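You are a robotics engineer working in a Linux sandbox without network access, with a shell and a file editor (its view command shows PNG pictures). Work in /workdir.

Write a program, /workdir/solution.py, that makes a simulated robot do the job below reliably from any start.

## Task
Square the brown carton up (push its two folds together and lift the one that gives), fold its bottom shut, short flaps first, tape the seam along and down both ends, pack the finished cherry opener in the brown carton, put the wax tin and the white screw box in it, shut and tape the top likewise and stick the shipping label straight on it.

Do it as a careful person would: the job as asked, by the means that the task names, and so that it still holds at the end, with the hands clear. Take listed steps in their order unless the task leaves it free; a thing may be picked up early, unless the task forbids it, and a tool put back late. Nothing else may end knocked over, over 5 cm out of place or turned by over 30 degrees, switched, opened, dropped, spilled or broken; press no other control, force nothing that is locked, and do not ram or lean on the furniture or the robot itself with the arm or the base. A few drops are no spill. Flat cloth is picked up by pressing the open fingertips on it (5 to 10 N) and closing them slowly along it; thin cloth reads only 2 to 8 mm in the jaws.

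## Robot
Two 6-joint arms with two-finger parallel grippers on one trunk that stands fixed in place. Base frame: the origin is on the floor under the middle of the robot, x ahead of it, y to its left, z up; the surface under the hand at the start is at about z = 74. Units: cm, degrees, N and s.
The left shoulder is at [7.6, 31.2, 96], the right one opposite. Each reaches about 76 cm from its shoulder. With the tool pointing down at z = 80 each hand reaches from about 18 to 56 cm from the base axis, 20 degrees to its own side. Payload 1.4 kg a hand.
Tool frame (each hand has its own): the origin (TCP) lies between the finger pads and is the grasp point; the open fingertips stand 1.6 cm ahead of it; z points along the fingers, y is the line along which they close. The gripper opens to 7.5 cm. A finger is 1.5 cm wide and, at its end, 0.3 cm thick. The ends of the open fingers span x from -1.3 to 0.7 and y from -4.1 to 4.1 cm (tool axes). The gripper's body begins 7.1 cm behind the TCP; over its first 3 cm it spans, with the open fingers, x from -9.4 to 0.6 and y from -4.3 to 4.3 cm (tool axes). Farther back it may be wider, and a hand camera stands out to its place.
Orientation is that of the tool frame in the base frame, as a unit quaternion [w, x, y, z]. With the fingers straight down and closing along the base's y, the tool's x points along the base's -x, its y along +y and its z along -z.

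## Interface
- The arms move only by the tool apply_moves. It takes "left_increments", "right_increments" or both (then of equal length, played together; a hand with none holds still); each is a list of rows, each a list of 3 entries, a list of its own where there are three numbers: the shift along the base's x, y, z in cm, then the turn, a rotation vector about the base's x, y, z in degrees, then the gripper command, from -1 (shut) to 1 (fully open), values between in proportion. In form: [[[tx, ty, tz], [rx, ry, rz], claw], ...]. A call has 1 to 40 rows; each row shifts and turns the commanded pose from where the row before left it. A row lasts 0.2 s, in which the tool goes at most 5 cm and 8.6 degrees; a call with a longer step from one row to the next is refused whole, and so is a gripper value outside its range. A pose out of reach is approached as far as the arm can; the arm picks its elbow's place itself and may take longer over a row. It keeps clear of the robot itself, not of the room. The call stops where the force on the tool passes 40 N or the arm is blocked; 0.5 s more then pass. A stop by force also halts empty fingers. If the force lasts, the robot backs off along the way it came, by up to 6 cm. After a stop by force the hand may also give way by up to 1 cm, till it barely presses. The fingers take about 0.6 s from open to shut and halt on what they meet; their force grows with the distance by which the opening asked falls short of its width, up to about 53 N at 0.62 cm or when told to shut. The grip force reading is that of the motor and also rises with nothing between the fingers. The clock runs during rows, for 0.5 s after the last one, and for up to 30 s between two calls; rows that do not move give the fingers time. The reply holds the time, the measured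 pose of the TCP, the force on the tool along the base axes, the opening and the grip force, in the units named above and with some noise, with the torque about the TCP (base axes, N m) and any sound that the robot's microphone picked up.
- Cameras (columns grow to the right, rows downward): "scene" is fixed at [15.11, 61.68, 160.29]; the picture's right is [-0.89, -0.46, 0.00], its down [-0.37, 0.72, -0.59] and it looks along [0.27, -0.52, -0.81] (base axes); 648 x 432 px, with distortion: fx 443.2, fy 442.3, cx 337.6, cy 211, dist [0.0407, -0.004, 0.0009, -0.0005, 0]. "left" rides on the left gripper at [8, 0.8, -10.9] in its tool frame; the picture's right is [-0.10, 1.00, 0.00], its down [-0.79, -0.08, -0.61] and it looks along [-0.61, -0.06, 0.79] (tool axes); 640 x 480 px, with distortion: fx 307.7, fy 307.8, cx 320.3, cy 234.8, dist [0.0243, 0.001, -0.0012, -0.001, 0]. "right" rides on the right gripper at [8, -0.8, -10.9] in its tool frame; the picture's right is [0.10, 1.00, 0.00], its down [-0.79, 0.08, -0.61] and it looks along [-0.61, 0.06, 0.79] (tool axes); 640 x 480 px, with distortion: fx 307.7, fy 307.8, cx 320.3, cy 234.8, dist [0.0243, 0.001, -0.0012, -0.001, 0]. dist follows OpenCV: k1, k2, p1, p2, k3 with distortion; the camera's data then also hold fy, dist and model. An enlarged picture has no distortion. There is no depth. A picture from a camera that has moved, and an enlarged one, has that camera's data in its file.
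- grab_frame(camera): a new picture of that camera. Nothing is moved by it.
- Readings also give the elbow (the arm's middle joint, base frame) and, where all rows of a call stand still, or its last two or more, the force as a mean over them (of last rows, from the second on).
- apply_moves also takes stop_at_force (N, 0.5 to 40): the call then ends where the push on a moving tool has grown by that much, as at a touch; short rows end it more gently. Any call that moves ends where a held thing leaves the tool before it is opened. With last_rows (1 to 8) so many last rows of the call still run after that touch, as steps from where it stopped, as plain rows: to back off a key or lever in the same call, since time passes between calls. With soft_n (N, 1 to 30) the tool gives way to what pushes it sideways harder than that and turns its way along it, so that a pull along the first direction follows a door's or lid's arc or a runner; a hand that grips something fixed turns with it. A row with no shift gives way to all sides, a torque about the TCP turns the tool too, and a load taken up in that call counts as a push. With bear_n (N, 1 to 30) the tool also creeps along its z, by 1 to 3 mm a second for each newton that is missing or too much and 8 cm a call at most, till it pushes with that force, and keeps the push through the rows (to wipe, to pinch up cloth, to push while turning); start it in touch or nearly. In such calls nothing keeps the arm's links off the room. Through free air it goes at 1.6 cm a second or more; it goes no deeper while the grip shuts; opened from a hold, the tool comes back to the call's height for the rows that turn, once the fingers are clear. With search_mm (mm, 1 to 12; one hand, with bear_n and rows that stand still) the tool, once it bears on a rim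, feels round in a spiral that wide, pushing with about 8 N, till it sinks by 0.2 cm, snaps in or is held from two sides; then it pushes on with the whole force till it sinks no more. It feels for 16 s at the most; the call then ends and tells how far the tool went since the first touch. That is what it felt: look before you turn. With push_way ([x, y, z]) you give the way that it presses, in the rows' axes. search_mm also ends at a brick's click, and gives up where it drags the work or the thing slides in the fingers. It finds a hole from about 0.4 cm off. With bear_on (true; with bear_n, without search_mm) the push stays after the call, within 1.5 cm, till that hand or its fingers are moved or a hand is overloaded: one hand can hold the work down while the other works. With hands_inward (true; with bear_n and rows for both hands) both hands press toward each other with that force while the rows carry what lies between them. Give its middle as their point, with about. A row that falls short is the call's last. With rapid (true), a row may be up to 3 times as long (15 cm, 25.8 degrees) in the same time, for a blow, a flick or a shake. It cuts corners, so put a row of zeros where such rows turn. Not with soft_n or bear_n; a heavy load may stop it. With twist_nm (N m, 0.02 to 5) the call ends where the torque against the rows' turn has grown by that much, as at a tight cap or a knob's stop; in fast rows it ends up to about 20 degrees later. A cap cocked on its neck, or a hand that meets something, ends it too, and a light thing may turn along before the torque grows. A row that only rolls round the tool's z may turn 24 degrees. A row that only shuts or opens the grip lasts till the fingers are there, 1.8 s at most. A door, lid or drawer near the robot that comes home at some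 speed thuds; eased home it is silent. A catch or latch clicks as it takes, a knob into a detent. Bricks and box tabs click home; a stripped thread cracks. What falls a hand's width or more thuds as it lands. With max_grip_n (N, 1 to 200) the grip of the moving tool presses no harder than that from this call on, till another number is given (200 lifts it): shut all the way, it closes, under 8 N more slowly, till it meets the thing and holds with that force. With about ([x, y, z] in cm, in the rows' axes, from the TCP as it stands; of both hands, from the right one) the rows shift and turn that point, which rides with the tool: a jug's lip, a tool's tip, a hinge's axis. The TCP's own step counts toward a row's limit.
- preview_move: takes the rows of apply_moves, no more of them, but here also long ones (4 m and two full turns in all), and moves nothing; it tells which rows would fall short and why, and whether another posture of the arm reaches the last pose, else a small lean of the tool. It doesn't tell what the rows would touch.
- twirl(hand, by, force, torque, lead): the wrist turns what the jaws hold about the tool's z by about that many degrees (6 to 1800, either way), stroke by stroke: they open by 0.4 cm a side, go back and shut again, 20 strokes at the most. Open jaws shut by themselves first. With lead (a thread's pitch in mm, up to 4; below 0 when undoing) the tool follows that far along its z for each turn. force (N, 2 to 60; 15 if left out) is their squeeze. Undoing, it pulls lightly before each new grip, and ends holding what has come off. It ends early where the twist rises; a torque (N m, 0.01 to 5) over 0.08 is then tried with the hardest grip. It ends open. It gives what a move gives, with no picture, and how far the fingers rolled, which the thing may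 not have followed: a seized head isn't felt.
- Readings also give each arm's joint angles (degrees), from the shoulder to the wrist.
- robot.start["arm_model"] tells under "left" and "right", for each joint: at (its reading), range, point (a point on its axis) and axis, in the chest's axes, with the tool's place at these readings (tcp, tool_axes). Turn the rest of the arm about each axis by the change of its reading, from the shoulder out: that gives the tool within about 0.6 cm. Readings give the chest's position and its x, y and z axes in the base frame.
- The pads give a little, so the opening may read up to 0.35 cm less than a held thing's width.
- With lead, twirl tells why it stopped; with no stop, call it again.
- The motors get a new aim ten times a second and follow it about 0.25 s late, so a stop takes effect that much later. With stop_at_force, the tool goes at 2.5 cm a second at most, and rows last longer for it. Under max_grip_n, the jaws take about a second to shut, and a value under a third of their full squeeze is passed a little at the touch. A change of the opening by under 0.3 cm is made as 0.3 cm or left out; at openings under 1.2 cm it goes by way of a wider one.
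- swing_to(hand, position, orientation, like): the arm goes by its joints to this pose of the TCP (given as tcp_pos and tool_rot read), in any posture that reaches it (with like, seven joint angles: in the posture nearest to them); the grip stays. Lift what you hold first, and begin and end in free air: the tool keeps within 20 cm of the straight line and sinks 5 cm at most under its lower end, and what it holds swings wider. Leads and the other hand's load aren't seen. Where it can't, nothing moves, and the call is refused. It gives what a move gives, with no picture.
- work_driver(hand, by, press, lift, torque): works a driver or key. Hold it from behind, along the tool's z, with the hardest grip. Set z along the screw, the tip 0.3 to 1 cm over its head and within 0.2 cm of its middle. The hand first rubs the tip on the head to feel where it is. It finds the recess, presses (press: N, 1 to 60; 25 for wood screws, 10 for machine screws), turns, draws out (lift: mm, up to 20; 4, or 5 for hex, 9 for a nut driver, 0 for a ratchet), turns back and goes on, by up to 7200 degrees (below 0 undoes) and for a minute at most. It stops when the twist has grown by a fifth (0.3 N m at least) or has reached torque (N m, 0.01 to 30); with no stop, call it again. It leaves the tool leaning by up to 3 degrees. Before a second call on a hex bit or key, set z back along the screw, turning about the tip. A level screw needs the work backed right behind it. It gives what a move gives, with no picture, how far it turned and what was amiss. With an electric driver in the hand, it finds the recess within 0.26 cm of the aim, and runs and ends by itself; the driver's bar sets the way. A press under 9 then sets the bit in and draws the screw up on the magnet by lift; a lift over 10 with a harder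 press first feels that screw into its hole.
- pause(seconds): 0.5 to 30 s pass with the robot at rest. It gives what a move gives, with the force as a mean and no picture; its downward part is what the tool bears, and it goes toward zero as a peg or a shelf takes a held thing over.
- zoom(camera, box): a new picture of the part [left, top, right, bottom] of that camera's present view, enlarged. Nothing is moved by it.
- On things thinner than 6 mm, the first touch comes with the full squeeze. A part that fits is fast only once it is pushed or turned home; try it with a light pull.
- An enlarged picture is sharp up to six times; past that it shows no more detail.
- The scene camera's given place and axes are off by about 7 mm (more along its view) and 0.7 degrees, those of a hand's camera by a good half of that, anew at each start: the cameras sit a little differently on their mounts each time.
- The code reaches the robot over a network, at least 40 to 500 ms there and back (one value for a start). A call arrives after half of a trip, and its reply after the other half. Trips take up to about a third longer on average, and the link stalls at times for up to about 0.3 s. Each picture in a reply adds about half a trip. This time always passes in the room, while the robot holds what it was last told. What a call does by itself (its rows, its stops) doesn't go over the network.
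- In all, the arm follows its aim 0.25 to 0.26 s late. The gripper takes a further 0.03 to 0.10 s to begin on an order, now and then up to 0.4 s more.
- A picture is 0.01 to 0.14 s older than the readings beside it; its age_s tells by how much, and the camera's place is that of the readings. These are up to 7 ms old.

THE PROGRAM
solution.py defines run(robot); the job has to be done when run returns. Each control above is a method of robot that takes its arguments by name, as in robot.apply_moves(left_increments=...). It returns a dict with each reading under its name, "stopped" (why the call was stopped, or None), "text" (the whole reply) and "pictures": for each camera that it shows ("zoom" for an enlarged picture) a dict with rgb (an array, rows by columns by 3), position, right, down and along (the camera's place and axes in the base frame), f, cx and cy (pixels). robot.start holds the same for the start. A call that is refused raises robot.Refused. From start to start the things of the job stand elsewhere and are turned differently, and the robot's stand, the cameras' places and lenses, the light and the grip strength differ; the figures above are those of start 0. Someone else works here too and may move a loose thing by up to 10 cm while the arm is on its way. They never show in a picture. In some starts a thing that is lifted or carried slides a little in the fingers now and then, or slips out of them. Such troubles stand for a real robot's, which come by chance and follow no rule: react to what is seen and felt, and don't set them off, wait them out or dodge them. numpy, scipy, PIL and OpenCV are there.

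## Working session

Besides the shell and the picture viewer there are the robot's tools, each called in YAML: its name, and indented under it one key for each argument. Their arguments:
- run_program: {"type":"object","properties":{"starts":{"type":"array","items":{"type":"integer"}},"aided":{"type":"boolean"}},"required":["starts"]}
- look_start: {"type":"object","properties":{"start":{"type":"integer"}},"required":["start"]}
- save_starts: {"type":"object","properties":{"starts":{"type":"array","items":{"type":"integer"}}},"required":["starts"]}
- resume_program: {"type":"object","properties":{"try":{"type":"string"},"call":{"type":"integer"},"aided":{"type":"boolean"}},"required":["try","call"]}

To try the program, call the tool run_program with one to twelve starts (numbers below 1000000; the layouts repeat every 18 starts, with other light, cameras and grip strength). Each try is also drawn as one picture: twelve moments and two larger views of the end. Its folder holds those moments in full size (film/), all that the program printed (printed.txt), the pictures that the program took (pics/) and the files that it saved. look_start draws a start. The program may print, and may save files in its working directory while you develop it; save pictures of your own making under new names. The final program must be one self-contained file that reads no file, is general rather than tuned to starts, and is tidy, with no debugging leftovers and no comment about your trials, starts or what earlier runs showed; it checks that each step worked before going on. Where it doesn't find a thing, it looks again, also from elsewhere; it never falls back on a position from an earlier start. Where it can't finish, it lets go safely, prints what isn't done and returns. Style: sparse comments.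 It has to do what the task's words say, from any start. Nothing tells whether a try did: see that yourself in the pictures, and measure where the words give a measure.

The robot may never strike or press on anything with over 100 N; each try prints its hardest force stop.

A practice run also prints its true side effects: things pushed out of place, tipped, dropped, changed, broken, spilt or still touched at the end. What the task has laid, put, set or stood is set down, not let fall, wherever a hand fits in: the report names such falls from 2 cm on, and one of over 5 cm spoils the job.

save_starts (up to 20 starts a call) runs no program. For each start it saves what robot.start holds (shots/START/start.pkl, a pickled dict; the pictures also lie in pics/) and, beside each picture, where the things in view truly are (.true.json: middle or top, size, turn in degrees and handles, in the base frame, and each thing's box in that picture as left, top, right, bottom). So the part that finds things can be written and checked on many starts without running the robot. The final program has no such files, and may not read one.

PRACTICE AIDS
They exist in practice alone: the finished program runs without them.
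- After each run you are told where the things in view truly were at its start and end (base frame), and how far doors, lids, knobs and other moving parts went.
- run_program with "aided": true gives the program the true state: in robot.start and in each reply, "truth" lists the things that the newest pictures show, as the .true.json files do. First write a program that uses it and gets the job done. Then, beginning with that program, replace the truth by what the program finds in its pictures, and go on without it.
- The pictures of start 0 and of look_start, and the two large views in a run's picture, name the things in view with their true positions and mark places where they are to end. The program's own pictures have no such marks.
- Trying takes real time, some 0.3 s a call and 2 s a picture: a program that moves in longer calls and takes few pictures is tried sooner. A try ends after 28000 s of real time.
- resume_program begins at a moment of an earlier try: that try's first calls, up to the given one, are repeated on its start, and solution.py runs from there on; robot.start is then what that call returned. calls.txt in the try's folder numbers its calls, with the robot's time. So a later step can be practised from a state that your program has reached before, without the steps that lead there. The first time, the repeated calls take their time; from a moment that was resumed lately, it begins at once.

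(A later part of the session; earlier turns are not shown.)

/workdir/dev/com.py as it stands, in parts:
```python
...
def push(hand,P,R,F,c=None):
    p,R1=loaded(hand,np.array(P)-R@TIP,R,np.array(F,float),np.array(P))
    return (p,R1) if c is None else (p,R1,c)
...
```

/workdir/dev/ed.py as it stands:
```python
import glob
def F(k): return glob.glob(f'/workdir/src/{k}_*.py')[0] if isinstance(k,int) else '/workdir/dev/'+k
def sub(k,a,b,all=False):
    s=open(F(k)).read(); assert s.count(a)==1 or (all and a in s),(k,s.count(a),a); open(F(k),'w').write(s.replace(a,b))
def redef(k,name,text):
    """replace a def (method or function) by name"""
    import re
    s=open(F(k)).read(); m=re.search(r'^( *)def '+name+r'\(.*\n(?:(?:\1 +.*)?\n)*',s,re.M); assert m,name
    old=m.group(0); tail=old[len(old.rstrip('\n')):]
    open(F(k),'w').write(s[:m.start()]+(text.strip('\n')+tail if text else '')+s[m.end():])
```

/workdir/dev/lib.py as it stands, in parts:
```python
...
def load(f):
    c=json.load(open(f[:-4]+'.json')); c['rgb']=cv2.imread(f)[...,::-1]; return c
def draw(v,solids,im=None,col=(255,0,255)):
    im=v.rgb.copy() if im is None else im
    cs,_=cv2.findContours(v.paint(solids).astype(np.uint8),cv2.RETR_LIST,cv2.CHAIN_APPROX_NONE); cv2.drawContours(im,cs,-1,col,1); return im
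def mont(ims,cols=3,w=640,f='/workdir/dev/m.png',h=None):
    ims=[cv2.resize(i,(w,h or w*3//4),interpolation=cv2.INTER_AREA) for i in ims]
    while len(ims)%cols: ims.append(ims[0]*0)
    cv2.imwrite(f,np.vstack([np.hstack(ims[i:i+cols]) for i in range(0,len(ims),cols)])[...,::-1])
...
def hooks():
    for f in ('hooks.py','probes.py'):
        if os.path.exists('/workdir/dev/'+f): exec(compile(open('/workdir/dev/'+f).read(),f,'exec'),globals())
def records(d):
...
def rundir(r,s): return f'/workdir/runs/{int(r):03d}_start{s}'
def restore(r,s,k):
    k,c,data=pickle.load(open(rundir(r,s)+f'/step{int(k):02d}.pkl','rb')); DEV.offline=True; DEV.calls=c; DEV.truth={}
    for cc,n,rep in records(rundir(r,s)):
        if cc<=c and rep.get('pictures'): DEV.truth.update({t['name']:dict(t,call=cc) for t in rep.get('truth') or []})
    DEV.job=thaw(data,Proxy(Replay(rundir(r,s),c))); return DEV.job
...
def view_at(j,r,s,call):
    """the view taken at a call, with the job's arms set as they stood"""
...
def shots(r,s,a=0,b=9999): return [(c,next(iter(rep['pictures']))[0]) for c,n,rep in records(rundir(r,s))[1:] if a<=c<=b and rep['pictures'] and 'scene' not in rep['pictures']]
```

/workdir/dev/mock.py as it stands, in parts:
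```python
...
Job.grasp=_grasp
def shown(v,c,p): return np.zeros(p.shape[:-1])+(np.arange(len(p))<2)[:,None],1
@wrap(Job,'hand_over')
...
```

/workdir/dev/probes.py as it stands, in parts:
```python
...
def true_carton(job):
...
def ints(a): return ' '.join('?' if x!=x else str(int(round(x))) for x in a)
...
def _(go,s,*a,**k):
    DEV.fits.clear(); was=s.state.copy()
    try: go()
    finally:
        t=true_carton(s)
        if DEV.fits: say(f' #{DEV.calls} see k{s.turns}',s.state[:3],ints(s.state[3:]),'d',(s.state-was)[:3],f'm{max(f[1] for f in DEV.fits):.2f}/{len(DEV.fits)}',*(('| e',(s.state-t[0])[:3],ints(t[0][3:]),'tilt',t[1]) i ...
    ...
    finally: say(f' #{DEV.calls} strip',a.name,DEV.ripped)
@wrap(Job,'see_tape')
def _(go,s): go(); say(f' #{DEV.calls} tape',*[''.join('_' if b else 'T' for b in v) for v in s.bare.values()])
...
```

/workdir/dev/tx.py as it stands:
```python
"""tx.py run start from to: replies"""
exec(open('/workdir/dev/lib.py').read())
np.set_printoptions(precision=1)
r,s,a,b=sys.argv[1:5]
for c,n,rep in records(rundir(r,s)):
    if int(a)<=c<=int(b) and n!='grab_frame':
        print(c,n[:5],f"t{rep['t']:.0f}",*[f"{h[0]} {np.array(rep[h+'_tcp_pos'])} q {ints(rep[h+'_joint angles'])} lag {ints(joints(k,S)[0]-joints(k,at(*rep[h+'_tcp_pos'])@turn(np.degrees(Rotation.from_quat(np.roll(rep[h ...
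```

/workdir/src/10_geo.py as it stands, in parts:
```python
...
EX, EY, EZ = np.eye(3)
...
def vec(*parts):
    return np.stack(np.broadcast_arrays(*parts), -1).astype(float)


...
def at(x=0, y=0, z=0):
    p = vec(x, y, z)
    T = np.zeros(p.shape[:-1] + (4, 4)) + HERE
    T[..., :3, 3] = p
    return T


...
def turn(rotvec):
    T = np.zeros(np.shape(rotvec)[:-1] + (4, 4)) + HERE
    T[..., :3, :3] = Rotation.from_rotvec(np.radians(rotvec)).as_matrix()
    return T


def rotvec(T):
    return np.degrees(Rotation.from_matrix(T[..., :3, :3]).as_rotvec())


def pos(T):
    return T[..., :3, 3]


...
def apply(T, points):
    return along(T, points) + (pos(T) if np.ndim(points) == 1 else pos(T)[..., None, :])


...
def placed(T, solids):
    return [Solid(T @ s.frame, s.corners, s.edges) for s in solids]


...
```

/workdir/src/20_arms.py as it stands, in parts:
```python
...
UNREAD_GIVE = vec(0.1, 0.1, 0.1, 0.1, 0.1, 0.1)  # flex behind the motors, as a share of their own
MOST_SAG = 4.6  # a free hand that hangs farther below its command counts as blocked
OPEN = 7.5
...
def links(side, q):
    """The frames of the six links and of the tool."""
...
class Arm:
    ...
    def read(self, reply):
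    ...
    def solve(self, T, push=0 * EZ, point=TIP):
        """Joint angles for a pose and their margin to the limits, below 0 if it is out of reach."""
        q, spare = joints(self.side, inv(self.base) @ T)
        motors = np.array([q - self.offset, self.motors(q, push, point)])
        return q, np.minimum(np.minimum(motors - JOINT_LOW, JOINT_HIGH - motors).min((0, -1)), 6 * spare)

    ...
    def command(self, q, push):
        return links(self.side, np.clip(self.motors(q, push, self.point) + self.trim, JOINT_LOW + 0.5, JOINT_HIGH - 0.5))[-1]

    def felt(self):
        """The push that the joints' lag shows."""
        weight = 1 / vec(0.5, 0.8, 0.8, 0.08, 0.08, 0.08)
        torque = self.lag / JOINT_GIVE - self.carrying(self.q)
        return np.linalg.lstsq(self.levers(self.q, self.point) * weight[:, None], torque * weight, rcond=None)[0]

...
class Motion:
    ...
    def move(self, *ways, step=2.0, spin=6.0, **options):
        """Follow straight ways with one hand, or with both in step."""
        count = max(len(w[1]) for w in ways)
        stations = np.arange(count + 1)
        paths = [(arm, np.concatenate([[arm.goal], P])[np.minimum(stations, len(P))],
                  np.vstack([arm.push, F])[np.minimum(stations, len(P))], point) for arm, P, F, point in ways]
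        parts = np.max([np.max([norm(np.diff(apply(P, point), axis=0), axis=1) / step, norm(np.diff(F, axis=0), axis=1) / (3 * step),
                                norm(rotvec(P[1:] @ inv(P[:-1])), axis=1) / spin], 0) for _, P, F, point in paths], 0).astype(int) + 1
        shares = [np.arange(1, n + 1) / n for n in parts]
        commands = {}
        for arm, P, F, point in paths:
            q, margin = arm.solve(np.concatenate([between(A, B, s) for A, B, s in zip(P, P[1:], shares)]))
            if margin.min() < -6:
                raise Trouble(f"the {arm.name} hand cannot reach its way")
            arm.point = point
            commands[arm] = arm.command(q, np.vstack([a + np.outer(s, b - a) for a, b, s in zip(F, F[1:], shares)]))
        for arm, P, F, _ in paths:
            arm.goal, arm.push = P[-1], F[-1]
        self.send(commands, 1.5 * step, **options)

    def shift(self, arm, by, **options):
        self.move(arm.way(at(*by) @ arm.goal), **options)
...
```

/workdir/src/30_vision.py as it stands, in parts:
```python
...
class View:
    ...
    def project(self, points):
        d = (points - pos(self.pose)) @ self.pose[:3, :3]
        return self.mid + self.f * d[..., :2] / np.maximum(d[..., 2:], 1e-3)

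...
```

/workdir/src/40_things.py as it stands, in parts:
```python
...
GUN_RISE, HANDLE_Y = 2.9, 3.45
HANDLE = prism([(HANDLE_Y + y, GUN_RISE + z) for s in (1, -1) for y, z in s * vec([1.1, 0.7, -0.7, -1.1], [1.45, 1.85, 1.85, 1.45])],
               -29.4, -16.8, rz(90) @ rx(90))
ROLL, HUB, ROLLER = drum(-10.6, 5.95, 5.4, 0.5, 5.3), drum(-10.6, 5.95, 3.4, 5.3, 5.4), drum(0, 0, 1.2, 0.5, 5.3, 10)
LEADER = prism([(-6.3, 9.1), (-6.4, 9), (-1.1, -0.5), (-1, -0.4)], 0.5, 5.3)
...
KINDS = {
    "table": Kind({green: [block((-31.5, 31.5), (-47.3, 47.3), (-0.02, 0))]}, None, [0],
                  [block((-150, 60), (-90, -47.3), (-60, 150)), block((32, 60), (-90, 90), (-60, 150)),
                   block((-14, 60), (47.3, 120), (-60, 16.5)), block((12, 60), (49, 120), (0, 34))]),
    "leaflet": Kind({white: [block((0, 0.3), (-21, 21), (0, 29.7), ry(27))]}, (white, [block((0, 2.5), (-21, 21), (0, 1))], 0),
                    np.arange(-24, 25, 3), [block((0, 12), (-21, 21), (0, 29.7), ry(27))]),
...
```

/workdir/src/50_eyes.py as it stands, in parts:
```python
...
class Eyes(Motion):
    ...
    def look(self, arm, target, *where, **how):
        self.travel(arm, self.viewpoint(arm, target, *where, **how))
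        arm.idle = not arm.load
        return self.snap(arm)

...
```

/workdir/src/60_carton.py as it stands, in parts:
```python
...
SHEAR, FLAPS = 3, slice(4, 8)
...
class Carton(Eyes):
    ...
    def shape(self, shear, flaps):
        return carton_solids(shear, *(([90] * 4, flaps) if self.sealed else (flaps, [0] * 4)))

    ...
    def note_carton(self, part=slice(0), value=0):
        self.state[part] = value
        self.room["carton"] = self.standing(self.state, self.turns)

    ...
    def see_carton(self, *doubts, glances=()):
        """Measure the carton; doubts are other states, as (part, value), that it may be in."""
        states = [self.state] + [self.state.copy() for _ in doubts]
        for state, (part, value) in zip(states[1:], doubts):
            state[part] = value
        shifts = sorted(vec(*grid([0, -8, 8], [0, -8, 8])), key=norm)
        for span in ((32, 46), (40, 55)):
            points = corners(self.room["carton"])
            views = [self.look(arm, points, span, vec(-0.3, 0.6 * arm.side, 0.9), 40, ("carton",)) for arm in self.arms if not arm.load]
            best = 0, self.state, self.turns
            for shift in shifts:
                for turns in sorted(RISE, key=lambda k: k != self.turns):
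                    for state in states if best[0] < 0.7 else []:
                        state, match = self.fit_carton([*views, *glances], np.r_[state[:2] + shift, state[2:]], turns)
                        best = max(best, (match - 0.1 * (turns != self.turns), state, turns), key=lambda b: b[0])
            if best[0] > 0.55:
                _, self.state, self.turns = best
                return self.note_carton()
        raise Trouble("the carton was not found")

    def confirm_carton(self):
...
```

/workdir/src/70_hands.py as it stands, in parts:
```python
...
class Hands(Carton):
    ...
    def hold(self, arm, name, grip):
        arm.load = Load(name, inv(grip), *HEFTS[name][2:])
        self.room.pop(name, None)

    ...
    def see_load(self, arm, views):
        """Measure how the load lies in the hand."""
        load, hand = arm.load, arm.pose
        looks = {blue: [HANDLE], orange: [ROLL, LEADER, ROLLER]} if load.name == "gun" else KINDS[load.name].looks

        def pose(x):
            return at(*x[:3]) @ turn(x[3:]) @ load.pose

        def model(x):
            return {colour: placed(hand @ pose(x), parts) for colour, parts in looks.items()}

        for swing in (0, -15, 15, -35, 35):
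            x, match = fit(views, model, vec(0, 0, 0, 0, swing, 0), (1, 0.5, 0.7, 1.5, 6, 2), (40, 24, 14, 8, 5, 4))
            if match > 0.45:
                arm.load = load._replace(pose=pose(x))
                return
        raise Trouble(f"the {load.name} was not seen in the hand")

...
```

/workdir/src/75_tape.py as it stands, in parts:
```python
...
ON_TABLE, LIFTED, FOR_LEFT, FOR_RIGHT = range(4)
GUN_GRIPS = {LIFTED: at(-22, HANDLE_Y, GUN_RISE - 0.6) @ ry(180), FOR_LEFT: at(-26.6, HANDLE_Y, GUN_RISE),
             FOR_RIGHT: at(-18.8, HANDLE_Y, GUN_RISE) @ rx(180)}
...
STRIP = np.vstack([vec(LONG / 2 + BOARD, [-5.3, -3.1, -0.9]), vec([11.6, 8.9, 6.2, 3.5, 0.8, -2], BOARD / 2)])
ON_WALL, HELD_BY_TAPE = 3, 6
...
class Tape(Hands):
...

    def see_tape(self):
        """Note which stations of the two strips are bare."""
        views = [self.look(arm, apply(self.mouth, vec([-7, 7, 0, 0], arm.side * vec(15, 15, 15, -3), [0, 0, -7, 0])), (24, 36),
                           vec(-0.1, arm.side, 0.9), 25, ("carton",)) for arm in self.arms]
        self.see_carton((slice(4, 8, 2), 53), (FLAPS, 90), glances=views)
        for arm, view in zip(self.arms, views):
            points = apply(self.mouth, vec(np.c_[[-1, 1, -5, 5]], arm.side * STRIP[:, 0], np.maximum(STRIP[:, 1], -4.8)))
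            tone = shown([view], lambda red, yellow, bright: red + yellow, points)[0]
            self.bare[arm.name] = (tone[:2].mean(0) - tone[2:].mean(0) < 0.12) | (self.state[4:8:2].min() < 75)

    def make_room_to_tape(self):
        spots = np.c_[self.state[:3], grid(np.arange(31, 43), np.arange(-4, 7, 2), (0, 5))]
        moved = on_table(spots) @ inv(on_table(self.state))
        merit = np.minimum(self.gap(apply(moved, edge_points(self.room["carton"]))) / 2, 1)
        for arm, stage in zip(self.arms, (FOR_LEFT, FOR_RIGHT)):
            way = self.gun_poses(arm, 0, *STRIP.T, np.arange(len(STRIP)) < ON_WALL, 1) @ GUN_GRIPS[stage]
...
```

```bash
cd /workdir && dev/py dev/tx.py 70 14 200 205 l | cut -c1-160; dev/py dev/tx.py 70 14 220 223 l | cut -c1-160; dev/py dev/tx.py 70 14 239 243 l| cut -c1-160; grep -E '^ *(204|223|242) ' runs/070_start14/calls.txt | cut -c1-600; cat > dev/c1.py <<'E'
exec(open('/workdir/dev/lib.py').read())
j=restore(70,14,5); j.note_carton(slice(8),(38.2,-.1,-3.7,89,90,90,90,90)); ims=[]
for c,_ in shots(70,14,316,335):
    v=view_at(j,70,14,c); im=v.rgb.copy(); im[v.hidden]//=2
    for p in v.project(apply(j.mouth, vec(np.c_[[-1, 1, -5, 5]], v.arm.side * STRIP[:, 0], np.maximum(STRIP[:, 1], -4.8)))).reshape(-1,2): cv2.circle(im,tuple(p.astype(int)),2,(0,255,0),-1)
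    ims.append(im); print(c)
mont(ims[:6],3,440)
E
dev/py dev/c1.py
```

```text
200 apply t373 l [ 37.5  22.9 126.7] q 20 -37 0 111 12 106 5 lag 0 -1 -1 -6 1 0 F 0 0 -4 o2.18 g57 |  
201 apply t374 l [ 38.1  21.8 116.9] q 24 -41 0 134 -5 110 5 lag 0 -1 -2 -6 0 0 F 1 -2 0 o2.18 g57 |  
202 apply t375 l [ 38.1  21.8 117.1] q 24 -41 0 135 -6 110 5 lag 0 -1 -2 -5 0 0 F 2 -2 -1 o2.18 g57 |  
203 apply t376 l [ 38.1  21.6 117.2] q 24 -41 0 135 -6 110 6 lag 0 -1 -2 -5 0 0 F 0 0 -5 o2.18 g56 |  
204 apply t378 l [ 37.9  20.7 113.7] q 28 -39 0 135 -1 114 5 lag -2 -1 -3 -16 -6 -11 F 0 0 -3 o2.18 g57 | stopped in row 6 (left hand): the arm was blocked; the
205 apply t380 l [ 38.5  20.3 116.8] q 27 -39 0 133 -6 114 5 lag 0 -1 0 0 1 0 F 0 1 -5 o2.18 g57 |  
220 apply t403 l [ 38.9  21.4 116.6] q 21 -39 0 133 -4 106 7 lag 1 -1 -2 -6 -1 0 F 0 0 -2 o2.18 g57 |  
221 apply t404 l [ 39.   21.4 116.9] q 21 -39 0 133 -5 105 7 lag 1 -1 -2 -6 -1 0 F -2 1 -9 o2.18 g57 |  
222 apply t404 l [ 39.   21.6 117.2] q 21 -39 0 133 -5 105 6 lag 0 -1 -2 -5 -1 0 F 0 -1 -3 o2.18 g57 |  
223 apply t407 l [ 38.6  20.8 113.5] q 24 -38 0 134 0 109 6 lag -2 -1 -3 -15 -6 -11 F 0 0 -3 o2.18 g57 | stopped in row 6 (left hand): the arm was blocked; the 
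239 apply t433 l [ 39.9  22.  116.8] q 20 -37 0 131 -4 105 7 lag 0 -1 -1 -6 0 0 F 1 -1 -2 o2.18 g57 |  
240 apply t434 l [ 39.7  22.1 117.1] q 20 -38 0 132 -5 105 7 lag 0 -1 -1 -5 0 0 F 1 0 -5 o2.18 g57 |  
241 apply t435 l [ 39.4  20.2 117.4] q 24 -37 0 131 -6 108 8 lag -1 -1 -2 -9 -5 -10 F 1 3 -8 o2.19 g57 |  rip
242 apply t436 l [ 39.4  20.2 117.4] q 24 -37 0 131 -6 108 8 lag -1 -1 -2 -8 -5 -10 F 0 5 -7 o2.19 g57 |  
243 apply t438 l [ 39.4  20.2 119.3] q 24 -36 0 126 -2 108 8 lag -1 -1 -2 -8 -5 -10 F 1 6 -8 o2.19 g57 |  rip
204 378.4 s apply_moves
223 406.8 s apply_moves
242 436.2 s apply_moves
320
322
324
326
331
333
335
```

View /workdir/dev/m.png

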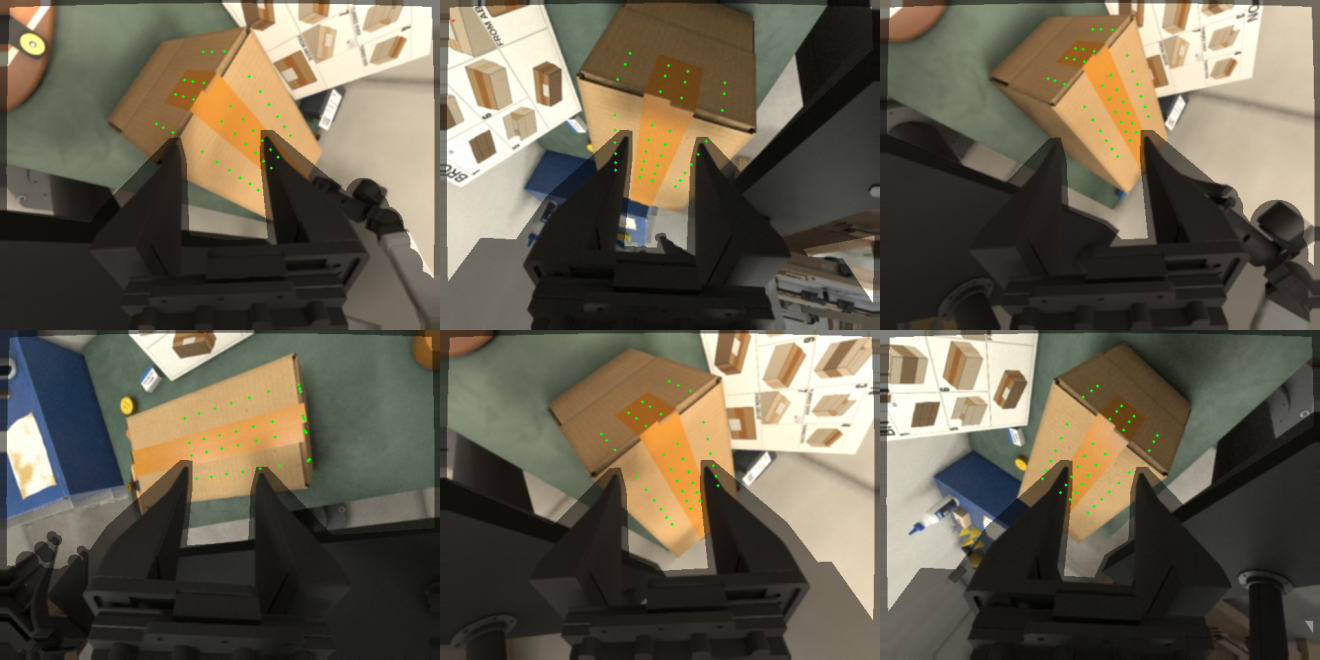

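```bash
cd /workdir && cat > dev/c1.py <<'E'
exec(open('/workdir/dev/lib.py').read())
L=[]
for d in sorted(glob.glob('/workdir/runs/0[67]*')):
    if int(d.split('/')[-1][:3])<63 or not os.path.exists(d+'/rec.pkl'): continue
    for c,n,r in records(d):
        if 'sent' not in r or n!='apply_moves': continue
        for h,S in zip(('left','right'),r['sent']):
            P=at(*r[h+'_tcp_pos'])@turn(np.degrees(Rotation.from_quat(np.roll(r[h+'_tool_rot'],-1)).as_rotvec()))
            L.append((norm(pos(S-P)),d[-11:],c,h[0],round(norm(rotvec(S@inv(P)))),ints(r[h+'_force']),r[h+'_opening'],(r['stopped'] or '')[17:55]))
L.sort(reverse=True)
for l in L[:42]: print(f'{l[0]:.1f}',*l[1:],end='; ')
E
dev/py dev/c1.py
```

```text
11.5 /069_start1 325 r 30 0 1 2 2.19 (right hand): the force on the tool pa; 11.5 068_start14 320 l 31 1 -1 0 2.18 (left hand): the arm was blocked; the ; 11.3 068_start14 328 l 31 -1 -1 0 2.18 (left hand): the arm was blocked; the ; 11.1 068_start14 316 l 30 0 1 0 2.18 (left hand): the arm was blocked; the ; 10.9 068_start14 324 l 31 0 0 0 2.18 (left hand): the arm was blocked; the ; 10.8 070_start14 204 l 28 0 0 -3 2.18 (left hand): the arm was blocked; the ; 10.6 070_start14 223 l 27 0 0 -3 2.18 (left hand): the arm was blocked; the ; 9.5 070_start14 223 r 21 0 0 4 6.3 (left hand): the arm was blocked; the ; 9.2 070_start14 204 r 20 -1 -1 4 6.3 (left hand): the arm was blocked; the ; 8.9 /069_start1 324 r 24 -1 -1 22 2.19 ; 8.2 070_start14 280 r 21 -1 -5 1 2.18 ; 8.1 068_start14 272 r 22 0 -6 -6 2.18 ; 8.0 068_start14 276 r 22 0 -7 -6 2.19 ; 7.9 /069_start1 323 r 21 -3 0 20 2.19 ; 7.9 068_start14 286 r 22 -2 -7 -6 2.19 ; 7.8 /069_start1 230 r 16 1 1 19 6.21 ; 7.8 /069_start1 229 r 16 1 1 20 6.21 ; 7.8 /069_start1 245 r 16 0 1 18 6.24 ; 7.8 /069_start1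 243 r 16 0 0 18 6.24 ; 7.8 /069_start1 241 r 16 0 0 18 6.24 ; 7.8 /069_start1 240 r 16 2 0 18 6.24 ; 7.8 /069_start1 232 r 16 0 0 19 6.21 ; 7.8 /069_start1 231 r 16 0 0 19 6.21 ; 7.8 /069_start1 239 r 16 0 0 18 6.24 ; 7.8 /069_start1 238 r 16 0 1 19 6.21 ; 7.8 /069_start1 228 r 16 1 0 19 6.21 ; 7.8 /069_start1 236 r 16 1 -1 19 6.21 ; 7.8 /069_start1 234 r 16 0 0 19 6.21 ; 7.7 068_start14 274 r 23 -1 -7 -7 2.19 ; 7.6 068_start14 278 r 23 -1 -5 -5 2.19 ; 7.6 070_start14 220 r 17 -2 -1 21 6.22 ; 7.6 070_start14 222 r 17 -2 -2 20 6.22 ; 7.6 070_start14 221 r 17 -1 -1 20 6.22 ; 7.6 070_start14 219 r 16 -2 -2 19 6.22 ; 7.5 068_start14 282 r 22 0 -8 -8 2.18 ; 7.4 068_start14 284 r 23 0 -7 -6 2.19 ; 7.4 070_start14 250 r 16 0 1 20 6.24 ; 7.4 070_start14 249 r 16 1 0 20 6.24 ; 7.4 070_start14 248 r 16 1 -1 20 6.24 ; 7.4 070_start14 247 r 16 1 0 19 6.24 ; 7.4 070_start14 246 r 16 1 0 20 6.24 ; 7.4 070_start14 245 r 16 1 0 19 6.24 ; 
```

```bash
cd /workdir && grep -E '^ *(20[2-5]|22[1-4]|239|24[0-3]|27[89]|280) ' runs/070_start14/calls.txt | tr '\n' ';'; cat > dev/c1.py <<'E'
exec(open('/workdir/dev/lib.py').read())
j=restore(70,14,5); j.hold(j.left,'gun',at(0,0,1.3)@GUN_GRIPS[FOR_LEFT]); a=j.left
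for c,n,r in records(rundir(70,14)):
    if c in (204,): print(r['text'][:900])
    if c in (203,204,205,222,223,240,241,242):
        a.sent=r['sent'][0]; a.read(r); print(c,pos(a.sent-a.read_pose),norm(pos(a.sent-a.read_pose)).round(1)); 
        if r['stopped']: a.sent=None; a.read(r)
        print('   roller',apply(a.pose@a.load.pose,GUN_RISE*EZ))
E
dev/py dev/c1.py
```

```text
202 375.3 s apply_moves;203 376.1 s apply_moves;204 378.4 s apply_moves;205 380.1 s apply_moves;221 403.7 s apply_moves;222 404.5 s apply_moves;223 406.8 s apply_moves;224 408.8 s apply_moves;239 432.9 s apply_moves;240 433.7 s apply_moves;241 435.4 s apply_moves;242 436.2 s apply_moves;243 437.6 s apply_moves;278 496.7 s apply_moves;279 498.1 s apply_moves;280 502.9 s apply_moves;203 [-0.2  0.1  4.2] 4.2
   roller [36.7 17.6 88.8]
t: 378.4
left_tcp_pos: [37.85, 20.7, 113.67]
left_tool_rot: [0.678, -0.001, 0.734, -0.037]
left_force: [-0.1, 0.0, -3.4]
left_torque: [-0.01, -0.04, 0.04]
left_opening: 2.18
left_grip_force: 56.8
left_joint angles: [27.6, -39.2, 0.0, 134.9, -0.8, 114.4, 5.2]
left_elbow: [-7.01, 36.79, 116.52]
right_tcp_pos: [36.78, -6.88, 96.83]
right_tool_rot: [0.223, -0.626, 0.707, 0.242]
right_force: [-1.0, -0.9, 3.8]
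right_torque: [0.04, 0.04, 0.02]
right_opening: 6.3
right_grip_force: 1.2
right_joint angles: [27.5, 11.6, 0.0, 97.6, 50.0, 56.9, -49.3]
right_elbow: [12.5, -26.61, 121.91]
left joints allow a turn about the tool's z of: [120.0, -110.0]
chest position: [0.01, -0.01, 96.0]
chest axes: [[1.0, 0.0, 0.0], [0.0, 1.0, 0.0], [0.0, 0.0, 1.0]]
heard: rip, snap
stops so far: 1
stopped in row 6 (left hand): the arm was blocked; the commanded pose is now the measured one
204 [-0.9 -3.4 10.2] 10.8
   roller [33.5 18.2 85.9]
205 [-0.5  0.4  0.8] 1.0
   roller [37.  16.4 88.8]
222 [-0.2  0.1  4.2] 4.2
   roller [36.9 17.3 88.9]
223 [-0.8 -3.6 10. ] 10.6
   roller [33.4 18.  85.9]
240 [-0.4  0.   4.2] 4.2
   roller [37.2 17.7 88.9]
241 [-1.1 -2.8  5.9] 6.6
   roller [37.1 16.1 89.1]
242 [-1.1 -2.8  5.9] 6.6
   roller [37.1 16.2 89. ]
```

```bash
cd /workdir && cat > dev/c1.py <<'E'
exec(open('/workdir/dev/lib.py').read())
L=[]
for d in sorted(glob.glob('/workdir/runs/0[567]*')):
    if not os.path.exists(d+'/rec.pkl'): continue
    last=None; stop=0
    for c,n,r in records(d):
        if 'sent' not in r: continue
        stop=c+6 if r['stopped'] else stop
        for i,(h,S) in enumerate(zip(('left','right'),r['sent'])):
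            P=at(*r[h+'_tcp_pos'])@turn(np.degrees(Rotation.from_quat(np.roll(r[h+'_tool_rot'],-1)).as_rotvec()))
            if c>stop and n=='apply_moves' and last is not None and norm(last[i]-S)>0 and norm(pos(S-P))>4.3: L.append((norm(r[h+'_force']),norm(pos(S-P)),d[14:17],c,h[0]))
        last=r['sent']
L.sort()
print(len(L))
for lo,hi in((4.3,4.6),(4.6,5),(5,5.5),(5.5,6),(6,7),(7,20)): print(lo,*[f'{l[0]:.1f}N/{l[1]:.1f}({l[2]}#{l[3]})' for l in L if lo<=l[1]<hi][:9])
E
dev/py dev/c1.py
```

```text
150
4.3 3.7N/4.5(068#305) 4.9N/4.6(069#216) 4.9N/4.6(067#242) 6.0N/4.6(063#133) 7.3N/4.4(059#46) 8.9N/4.3(070#221) 9.1N/4.6(053#152) 10.2N/4.6(063#129) 10.3N/4.5(061#128)
4.6 2.9N/4.7(068#243) 3.1N/4.8(068#313) 11.0N/5.0(060#127) 11.5N/4.9(059#127) 12.3N/4.7(058#120) 13.6N/4.8(053#81) 13.8N/4.8(060#141)
5 4.9N/5.5(067#202) 5.2N/5.4(063#153) 9.0N/5.3(060#126) 9.2N/5.4(059#121) 9.8N/5.5(058#130) 10.6N/5.3(063#157) 12.0N/5.3(051#61) 16.5N/5.5(055#57)
5.5 4.6N/5.8(068#203) 9.6N/5.6(061#129) 10.9N/5.6(053#153) 12.9N/5.5(069#321) 13.4N/6.0(050#48) 15.0N/5.9(051#63) 18.0N/6.0(055#57) 18.1N/5.7(052#55) 20.2N/5.6(053#161)
6 4.8N/6.3(069#231) 5.2N/6.5(067#267) 6.0N/6.3(069#232) 6.4N/7.0(070#278) 6.5N/6.9(068#220) 6.9N/6.5(067#268) 7.2N/6.9(068#221) 7.3N/6.6(067#274) 7.4N/7.0(070#277)
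7 0.2N/11.9(052#65) 0.7N/11.6(052#77) 1.0N/11.7(052#73) 1.2N/10.1(052#65) 1.4N/11.7(052#75) 1.6N/10.0(052#67) 1.7N/11.8(052#67) 2.4N/11.4(052#69) 3.1N/11.7(052#71)
```

```bash
cd /workdir && cat > /tmp/e.py <<'E'
exec(open('/workdir/dev/ed.py').read())
sub(20,"MOST_SAG = 4.6  # a free hand that hangs farther below its command counts as blocked","MOST_SAG = 4.6  # a hand that ends a call farther from its command counts as blocked, unless it pushes hard")
sub(20,"""    def felt(self):""","""    def eased(self, q):
        \"\"\"The command to end a call on, with a light push let off as far as MOST_SAG needs.\"\"\"
        commands = self.command(q + np.zeros((11, 1)), np.outer(np.linspace(1, 0, 11), self.push))
        far = norm(pos(commands - links(self.side, q - self.offset)[-1]), axis=1) > MOST_SAG
        return commands[far[:-1].sum() * (norm(self.push) < 12)]

    def felt(self):""")
sub(20,"""            commands[arm] = arm.command(q, np.vstack([a + np.outer(s, b - a) for a, b, s in zip(F, F[1:], shares)]))
        for arm, P, F, _ in paths:
            arm.goal, arm.push = P[-1], F[-1]
""","""            commands[arm] = arm.command(q, np.vstack([a + np.outer(s, b - a) for a, b, s in zip(F, F[1:], shares)]))
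        for arm, P, F, _ in paths:
            arm.goal, arm.push = P[-1], F[-1]
        if any(arm.push.any() for arm in commands):
            commands = {arm: np.array([*P, P[-1], arm.eased(arm.solve(arm.goal)[0])]) for arm, P in commands.items()}
""")
E
python3 /tmp/e.py; cat > dev/c1.py <<'E'
exec(open('/workdir/dev/lib.py').read())
j=restore(70,14,5); j.note_carton(slice(8),(38.2,-.1,-3.7,89,90,90,90,90)); ims=[]
for c in (195,197,258,304,357,401):
    j.left.load=j.right.load=None; j.hold(j.left,'gun',at(0,0,1)@GUN_GRIPS[FOR_LEFT])
    v=view_at(j,70,14,c); im=v.rgb.copy(); im[v.hidden]//=2
    im=draw(v,placed(j.left.pose@j.left.load.pose,[HANDLE,ROLL,LEADER,ROLLER]),im)
    try: j.see_load(j.left,[v])
    except Trouble: print('no')
    for S in ([HANDLE],[ROLL,LEADER,ROLLER]): im=draw(v,placed(j.left.pose@j.left.load.pose,S),im,(0,255,0))
    ims.append(im)
mont(ims[:6],3,440)
E
dev/py dev/c1.py
```

```text
#195 load l [-0.2 0.1 0. ] [-0.7 -1.2 0.5] m0.67 roller [-1.9 18.1 4.4] e [-0.1 1. -0.5]
#197 load l [-0.1 -0. -0.3] [0.6 -1.7 0.4] m0.53 roller [-2. 18.1 4.4] e [-0.1 0.8 -0.5]
#258 load l [0.1 -0.7 0.4] [-0.2 -3.6 1.7] m0.92 roller [-25.1 1.1 5.8] e [0.7 -0.4 -0.1]
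#304 load l [0.4 -0.3 0.1] [0. -3.7 0.4] m0.75 roller [-1. 5.8 22.4] e [1. 0.6 0. ]
#357 load l [-0.1 -0.5 0.3] [-0.2 -2.4 0.9] m0.89 roller [-19.6 6. 1.3] e [0.7 -0.2 0. ]
#401 load l [-0.1 -0.2 -0.2] [-0.1 -4.8 0.5] m0.63 roller [1.3 8.5 29.6] e [0.9 1.3 0.2]
```

View /workdir/dev/m.png

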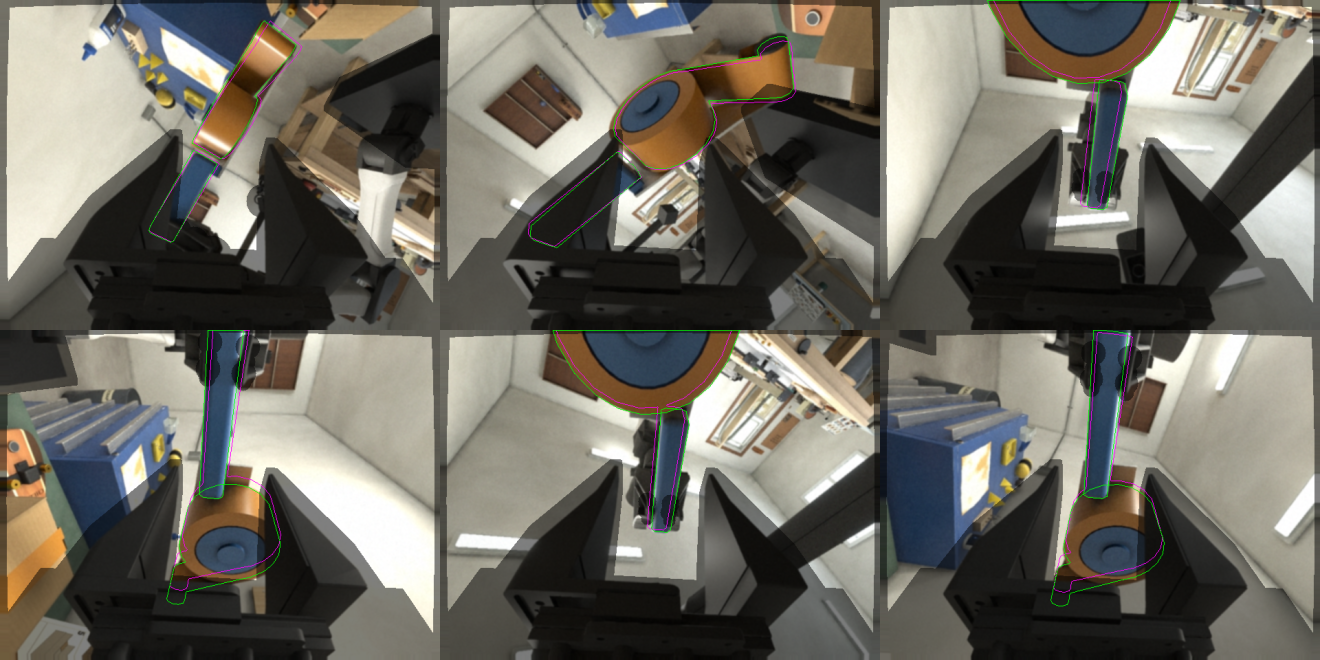

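```bash
cd /workdir && cat > /tmp/e.py <<'E'
exec(open('/workdir/dev/ed.py').read())
sub(70,"""        looks = {blue: [HANDLE], orange: [ROLL, LEADER, ROLLER]} if load.name == "gun" else KINDS[load.name].looks
""","""        looks = KINDS[load.name].looks
        if load.name == "gun":
            from_above = all((inv(hand @ load.pose) @ view.pose)[2, 3] > 12 for view in views)
            looks = {blue: [HANDLE] + [HUB] * from_above, orange: [ROLL, LEADER, ROLLER]}
""")
sub(60,"""                return self.note_carton()
""","""                self.note_carton()
                return [*views, *glances]
""")
sub(60,'"""Measure the carton; doubts are other states, as (part, value), that it may be in."""','"""Measure the carton and return the views; doubts are other states, as (part, value), that it may be in."""')
redef(75,'see_tape','''
    def see_tape(self):
        """Note which stations of the two strips are no more orange than the card beside them."""
        ends = [self.look(arm, apply(self.mouth, vec([-7, 7, 0, 0], arm.side * vec(15, 15, 15, -3), [0, 0, -7, 0])), (24, 36),
                          vec(-0.1, arm.side, 0.9), 25, ("carton",)) for arm in self.arms]
        views = self.see_carton((slice(4, 8, 2), 53), (FLAPS, 90), glances=ends)
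        for arm, end in zip(self.arms, ends):
            points = apply(self.mouth, vec(np.c_[[-1, 1, -5, 5]], arm.side * STRIP[:, 0], np.maximum(STRIP[:, 1], -4.8)))
            votes = 0
            for view in views:
                tone, seen = shown([view], lambda red, yellow, bright: red + yellow, points)
                seen[:, :ON_WALL] *= view is end
                votes += (seen[:2] * seen[2:] * np.clip(tone[:2] - tone[2:] - 0.12, -0.12, 0.3)).sum(0)
            self.bare[arm.name] = (votes < 0) | (self.state[4:8:2].min() < 75)
''')
sub('mock.py',"+(np.arange(len(p))<2)[:,None],1","+(np.arange(len(p))<2)[:,None],np.ones(p.shape[:-1])")
sub('probes.py',"""    try: go()
    finally:
        t=true_carton(s)""","""    try: return go()
    finally:
        t=true_carton(s)""")
E
python3 /tmp/e.py; dev/py dev/c1.py; cat > dev/c2.py <<'E'
exec(open('/workdir/dev/lib.py').read())
j=restore(70,14,5); j.note_carton(slice(8),(38.2,-.1,-3.7,89,90,90,90,90)); ims=[]
for c in (320,322,324,326,418,420):
    v=view_at(j,70,14,c)
    tone,seen=shown([v],lambda r,y,b:r+y,apply(j.mouth, vec(np.c_[[-1, 1, -5, 5]], v.arm.side * STRIP[:, 0], np.maximum(STRIP[:, 1], -4.8))))
    print(c,ints((np.where(seen[:2]*seen[2:],tone[:2]-tone[2:],np.nan)*100).ravel()))
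E
dev/py dev/c2.py;  python3 dev/build.py from=63:14:5
```

```text
#195 load l [-0.2 0.1 0. ] [-0.7 -1.2 0.5] m0.67 roller [-1.9 18.1 4.4] e [-0.1 1. -0.5]
#197 load l [-0.2 -0.1 -0.3] [1.1 -2. 0.1] m0.56 roller [-2. 18.1 4.4] e [0.1 0.7 -0.4]
#258 load l [-0.3 -0.7 0.1] [-0.2 -3.6 1.6] m0.73 roller [-25.1 1.1 5.8] e [0.4 -0.1 0.3]
#304 load l [0. -0.3 -0.2] [0.3 -6.9 0.4] m0.83 roller [-1. 5.7 22.4] e [0.8 -0.7 0. ]
#357 load l [-0.2 -0.5 -0.4] [-0.1 -4.5 1.2] m0.78 roller [-19.5 5.9 1.3] e [0.7 -0.4 0.2]
#401 load l [-0.4 -0.2 -0.4] [0.3 -7.8 0.3] m0.65 roller [1.3 8.5 29.6] e [0.9 -0. -0. ]
320 67 67 80 64 61 63 64 ? ? 65 67 75 69 66 64 ? ? ?
322 63 59 67 ? ? ? 65 61 58 71 66 73 55 59 ? ? ? ?
324 69 72 83 69 68 67 67 66 67 66 69 73 69 71 68 66 65 66
326 24 18 10 17 ? 35 24 15 15 16 20 26 30 37 41 35 25 27
418 66 69 76 63 62 60 62 ? ? 64 66 73 66 66 64 ? ? ?
420 72 63 71 54 61 ? ? ? ? 79 69 68 ? ? 56 57 53 49
resume 063_start14 call 166
1697 lines
```

resume_program:
  try: "063_start14"
  call: 166
  aided: true

```text
start 14: the program ran to its end; ended at 919 s after 307 calls; force stops 0; side effects: none; picture: runs/071_start14/film.png
truly, at the start (base frame, cm): brown carton middle [35.8, 0.5, 74.2], turned -96.0 degrees; finished cherry opener middle [40.0, 30.8, 76.0], turned 174.0 degrees; brown carton inside top [30.3, 1.1, 82.6], turned -96.0 degrees; wax tin middle [60.0, 28.8, 75.1], turned -141.0 degrees; white screw box middle [63.5, 18.6, 75.0], turned 111.0 degrees; shipping label middle [63.3, -39.1, 81.5], turned -77.0 degrees; brown carton back wall middle [34.0, -15.9, 75.1], turned to 178.0 degrees (shut 90.0, open 0.0); brown carton back bottom flap middle [23.8, -14.8, 75.1], turned to 0.0 degrees (shut 90.0, open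 0.0); brown carton front bottom flap middle [25.6, 1.6, 74.2], turned to 0.0 degrees (shut 90.0, open 0.0); brown carton back top flap middle [44.1, -17.0, 75.1], turned to 0.0 degrees (shut 90.0, open 0.0); brown carton left wall middle [36.5, 7.2, 74.9], turned to 2.0 degrees (shut 90.0, open 0.0); brown carton front top flap middle [46.0, -0.6, 74.2], turned to 0.0 degrees (shut 90.0, open 0.0); brown carton left bottom flap middle [26.7, 8.3, 74.9], turned to 0.0 degrees (shut 90.0, open 0.0); brown carton left top flap middle [46.3, 6.1, 74.9], turned to 0.0 degrees (shut 90.0, open 0.0); wax rag middle [53.5, 59.3, 90.1], its own corners [[42.7, 69.8, 90.1], [42.8, 49.1, 90.1], [63.7, 49.1, 90.1], [63.6, 69.9, 90.1]], 100% lying open; blue tape gun middle [40.4, -42.6, 76.9], turned 10.0 degrees
truly, at the end (base frame, cm): brown carton middle [40.8, -0.2, 80.3], turned -101.0 degrees; finished cherry opener middle [40.0, 30.8, 76.0], turned 174.0 degrees; wax tin middle [60.0, 28.8, 75.1], turned -141.0 degrees; white screw box middle [63.5, 18.6, 75.0], turned 111.0 degrees; shipping label middle [63.3, -39.1, 81.5], turned -77.0 degrees; brown carton right top flap middle [30.3, -9.6, 85.5], turned to 95.2 degrees (shut 90.0, open 0.0); brown carton front top flap middle [37.4, 0.4, 88.8], turned to 53.3 degrees (shut 90.0, open 0.0); brown carton right wall middle [29.6, -13.7, 80.2], turned to 89.3 degrees (shut 90.0, open 0.0); brown carton back top flap middle [25.8, 2.4, 90.2], turned to 23.1 degrees (shut 90.0, open 0.0); brown carton left top flap middle [34.5, 12.0, 85.6], turned to 95.0 degrees (shut 90.0, open 0.0); brown carton right bottom flap middle [30.4, -9.6, 74.7], turned to 92.3 degrees (shut 90.0, open 0.0); brown carton back wall middle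 [24.1, 2.7, 80.2], turned to 90.7 degrees (shut 90.0, open 0.0); brown carton left wall middle [35.3, 16.2, 80.2], turned to 89.3 degrees (shut 90.0, open 0.0); brown carton front bottom flap middle [36.6, 0.5, 74.2], turned to 90.2 degrees (shut 90.0, open 0.0); brown carton back bottom flap middle [28.3, 1.9, 74.2], turned to 90.0 degrees (shut 90.0, open 0.0); brown carton left bottom flap middle [34.6, 12.0, 74.7], turned to 92.2 degrees (shut 90.0, open 0.0)
truly, parts that move: brown carton back wall turns from 90 (shut) to 0 (open) degrees: 178 at the start, 90.6 to 178 on the way, 90.7 at the end; brown carton back bottom flap turns from 90 (shut) to 0 (open) degrees: 0 at the start, 0 to 90.6 on the way, 90 at the end; brown carton front bottom flap turns from 90 (shut) to 0 (open) degrees: 0 at the start, 0 to 90.6 on the way, 90.2 at the end; brown carton back top flap turns from 90 (shut) to 0 (open) degrees: 0 at the start, 0 to 41.5 on the way, 23.1 at the end; brown carton left wall turns from 90 (shut) to 0 (open) degrees: 2 at the start, 2 to 89.4 on the way, 89.3 at the end; brown carton front top flap turns from 90 (shut) to 0 (open) degrees: 0 at the start, -1.6 to 90.6 on the way, 53.3 at the end; brown carton left bottom flap turns from 90 (shut) to 0 (open) degrees: 0 at the start, 0 to 96.9 on the way, 92.2 at the end; brown carton left top flap turns from 90 (shut) to 0 (open) degrees: 0 at the start, 0 to 159.5 on the way, 95 at the end
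```

```bash
cd /workdir && dev/pr - | cut -c1-200
```

```text
--- 071_start14
== 5 tape the bottom #166 t306 cpu0
#174 see k1 [37.5 -0.3 -2.1] 90 56 92 54 93 d [0.1 -0.1 0.1] m0.83/3 | e [0.5 0.1 -0.1] 89 53 97 53 97 tilt 90
#174 tape _________ _________
#176 locate gun 0.3,-0.4,0
#183 load r [-0.2 0.4 -0.3] [-0.1 1.5 -0.4] m0.87 roller [1.2 10.8 29.8] e [0.6 0.2 0. ]
#194 see k1 [37.3 -0.4 -1.9] 89 54 92 71 93 d [-0.2 -0.1 0.2] m0.85/1 | e [0.3 0. 0.1] 89 53 97 53 97 tilt 90
#198 load l [0. -0.1 -1.1] [-0.2 -1.7 0.3] m0.61 roller [-0.2 18.7 3.9] e [-0. 0.5 -0.4]
#220 snap move<lay_strip<<lambda><_
#220 strip left RRRRRRRRR
#223 load l [-0.1 -0.5 -0.4] [-0. -3.2 1.7] m0.74 roller [-15.8 6.1 6.1] e [0.7 -0.3 0.2]
#233 see k1 [37.8 -0.5 -1.4] 89 90 90 90 90 d [0.5 -0.1 0.5] m1.00/1 | e [0.8 -0. 0.6] 89 91 97 91 97 tilt 90
#237 load r [-0.2 -0.1 -0.1] [0.6 -4.9 -0.4] m0.62 roller [0.1 -19. 4.4] e [0.7 -0.2 -0.1]
#259 snap move<lay_strip<<lambda><_
#259 strip right RRRRRRRRR
#262 load r [0.3 -0.4 -0.3] [0.1 -2.3 -0.2] m1.03 roller [-20.9 2.8 5.8] e [0.5 1.2 0. ]
#272 load l [-0.1 -0.2 -0.7] [0.3 -5.4 0.4] m0.72 roller [0.6 7. 24.3] e [0.7 -0.2 -0.2]
#292 see k1 [37.7 -0.4 -2.4] 90 90 90 90 90 d [-0.1 0.1 -1. ] m0.97/3 | e [0.4 0.1 -0.4] 89 91 97 91 97 tilt 90
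#292 tape TTTTTTTTT TTTTTTTTT
== 6 turn the carton upright #292 t541 cpu7
#296 see k1 [37.7 -0.3 -2.7] 90 -2 0 1 -1 d [0. 0. -0.3] m0.93/1 | e [0.4 0.1 -0.7] 89 0 0 ? 0 tilt 90
#305 see k1 [34.5 0.1 0.7] 90 0 1 1 1 d [0.5 0.1 0.7] m0.91/1 | e [0.2 0. 0.4] 89 2 0 ? 0 tilt 90
#316 see k0 [34.2 -0.1 0.2] 89 0 -1 0 1 d [0.2 -0.1 0.2] m0.84/1 | e [0.1 0.1 0.4] 89 1 0 0 0 tilt 0
#326 see k-1 [39.9 0.3 -0.8] 89 3 3 1 1 d [-0.1 0.3 -0.8] m0.96/1 | e [-0.1 -0. 0.1] 89 1 0 0 0 tilt 90
== 7 pack the opener #326 t630 cpu14
== 8 put the tin in #326 t630 cpu14
== 9 put the screw box in #326 t630 cpu14
== 10 fold the top's short flaps #326 t630 cpu14
#330 see k-1 [40.1 0.4 -0.7] 90 3 7 4 -3 d [0.1 0.1 0.1] m0.91/3 | e [0. 0.1 0.2] 89 1 0 0 0 tilt 90
#340 see k-1 [37.2 0.1 -0.7] 90 1 6 3 0 d [0.2 0.1 -0.7] m0.94/1 | e [-0.2 0. 0.2] 89 1 0 0 0 tilt 90
#352 see k-1 [37.5 0.2 -0.9] 89 2 92 1 92 d [0.3 0.1 -0.3] m0.92/4 | e [0.1 0.3 -0.1] 89 1 96 0 96 tilt 90
== 11 fold the top's long flaps #352 t685 cpu16
#356 see k-1 [37.4 0. -0.8] 89 1 92 2 92 d [-0.1 -0.1 0.2] m0.91/5 | e [-0. 0.2 0.1] 89 1 96 0 96 tilt 90
#360 confirm [-0. -1.2 -0.6 0. ] 0.87
#369 see k-1 [37.4 0.3 -3.2] 89 52 92 2 92 d [-0.1 0.3 -2.4] m0.86/3 | e [0.1 0.2 0.5] 89 53 96 0 96 tilt 90
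#382 see k-1 [34.3 0.9 -7. ] 89 53 92 31 92 d [-3. 0.6 -3.8] m0.89/3 | e [0. 0.2 0.7] 89 53 96 31 96 tilt 90
#382 !! a long flap stands up fold_long_flaps
#389 see k-1 [34.3 1. -7.5] 89 53 92 29 92 d [0. 0.1 -0.5] m0.89/5 | e [0. 0.2 0.2] 89 53 96 31 96 tilt 90
#398 see k-1 [37.5 0.5 -1. ] 89 55 92 29 92 d [0.5 0.5 -1. ] m0.88/1 | e [0.2 -0. -0.2] 89 53 96 31 96 tilt 90
#411 see k-1 [33.9 1.4 -3.9] 89 53 92 28 92 d [-3.6 1. -2.9] m0.80/3 | e [0.1 0.3 -0.2] 89 53 96 30 96 tilt 90
#411 !! a long flap stands up fold_long_flaps
#418 see k-1 [34. 1.3 -3.7] 89 51 92 30 92 d [0.1 -0.1 0.2] m0.88/5 | e [0.2 0.2 0.1] 89 53 96 30 96 tilt 90
#428 see k-1 [37.6 0.3 0.6] 89 54 92 22 92 d [0.6 0.3 0.6] m0.76/1 | e [0.6 0. 0.9] 89 53 96 30 96 tilt 90
#440 see k-1 [33.1 1.7 -7.7] 89 53 92 22 92 d [-4.4 1.4 -8.3] m0.87/3 | e [0.2 0. 0. ] 89 53 95 23 95 tilt 90
#440 !! a long flap stands up fold_long_flaps
#447 see k-1 [32.8 1.8 -7.2] 89 52 92 24 92 d [-0.3 0.1 0.5] m0.81/5 | e [-0.1 0.1 0.5] 89 53 95 23 95 tilt 90
#456 see k-1 [37.2 0.5 -0.7] 89 54 92 22 92 d [0.2 0.5 -0.7] m0.93/1 | e [0.1 0.1 0.1] 89 53 95 23 95 tilt 90
#470 see k-1 [32.7 2.1 -8.5] 89 53 92 22 92 d [-4.5 1.6 -7.8] m0.88/3 | e [0.1 0.1 0.4] 89 53 95 23 95 tilt 90
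#470 !! a long flap stands up fold_long_flaps
Stopped: a long flap stands up. Not done: fold the top's long flaps; tape the top.
```

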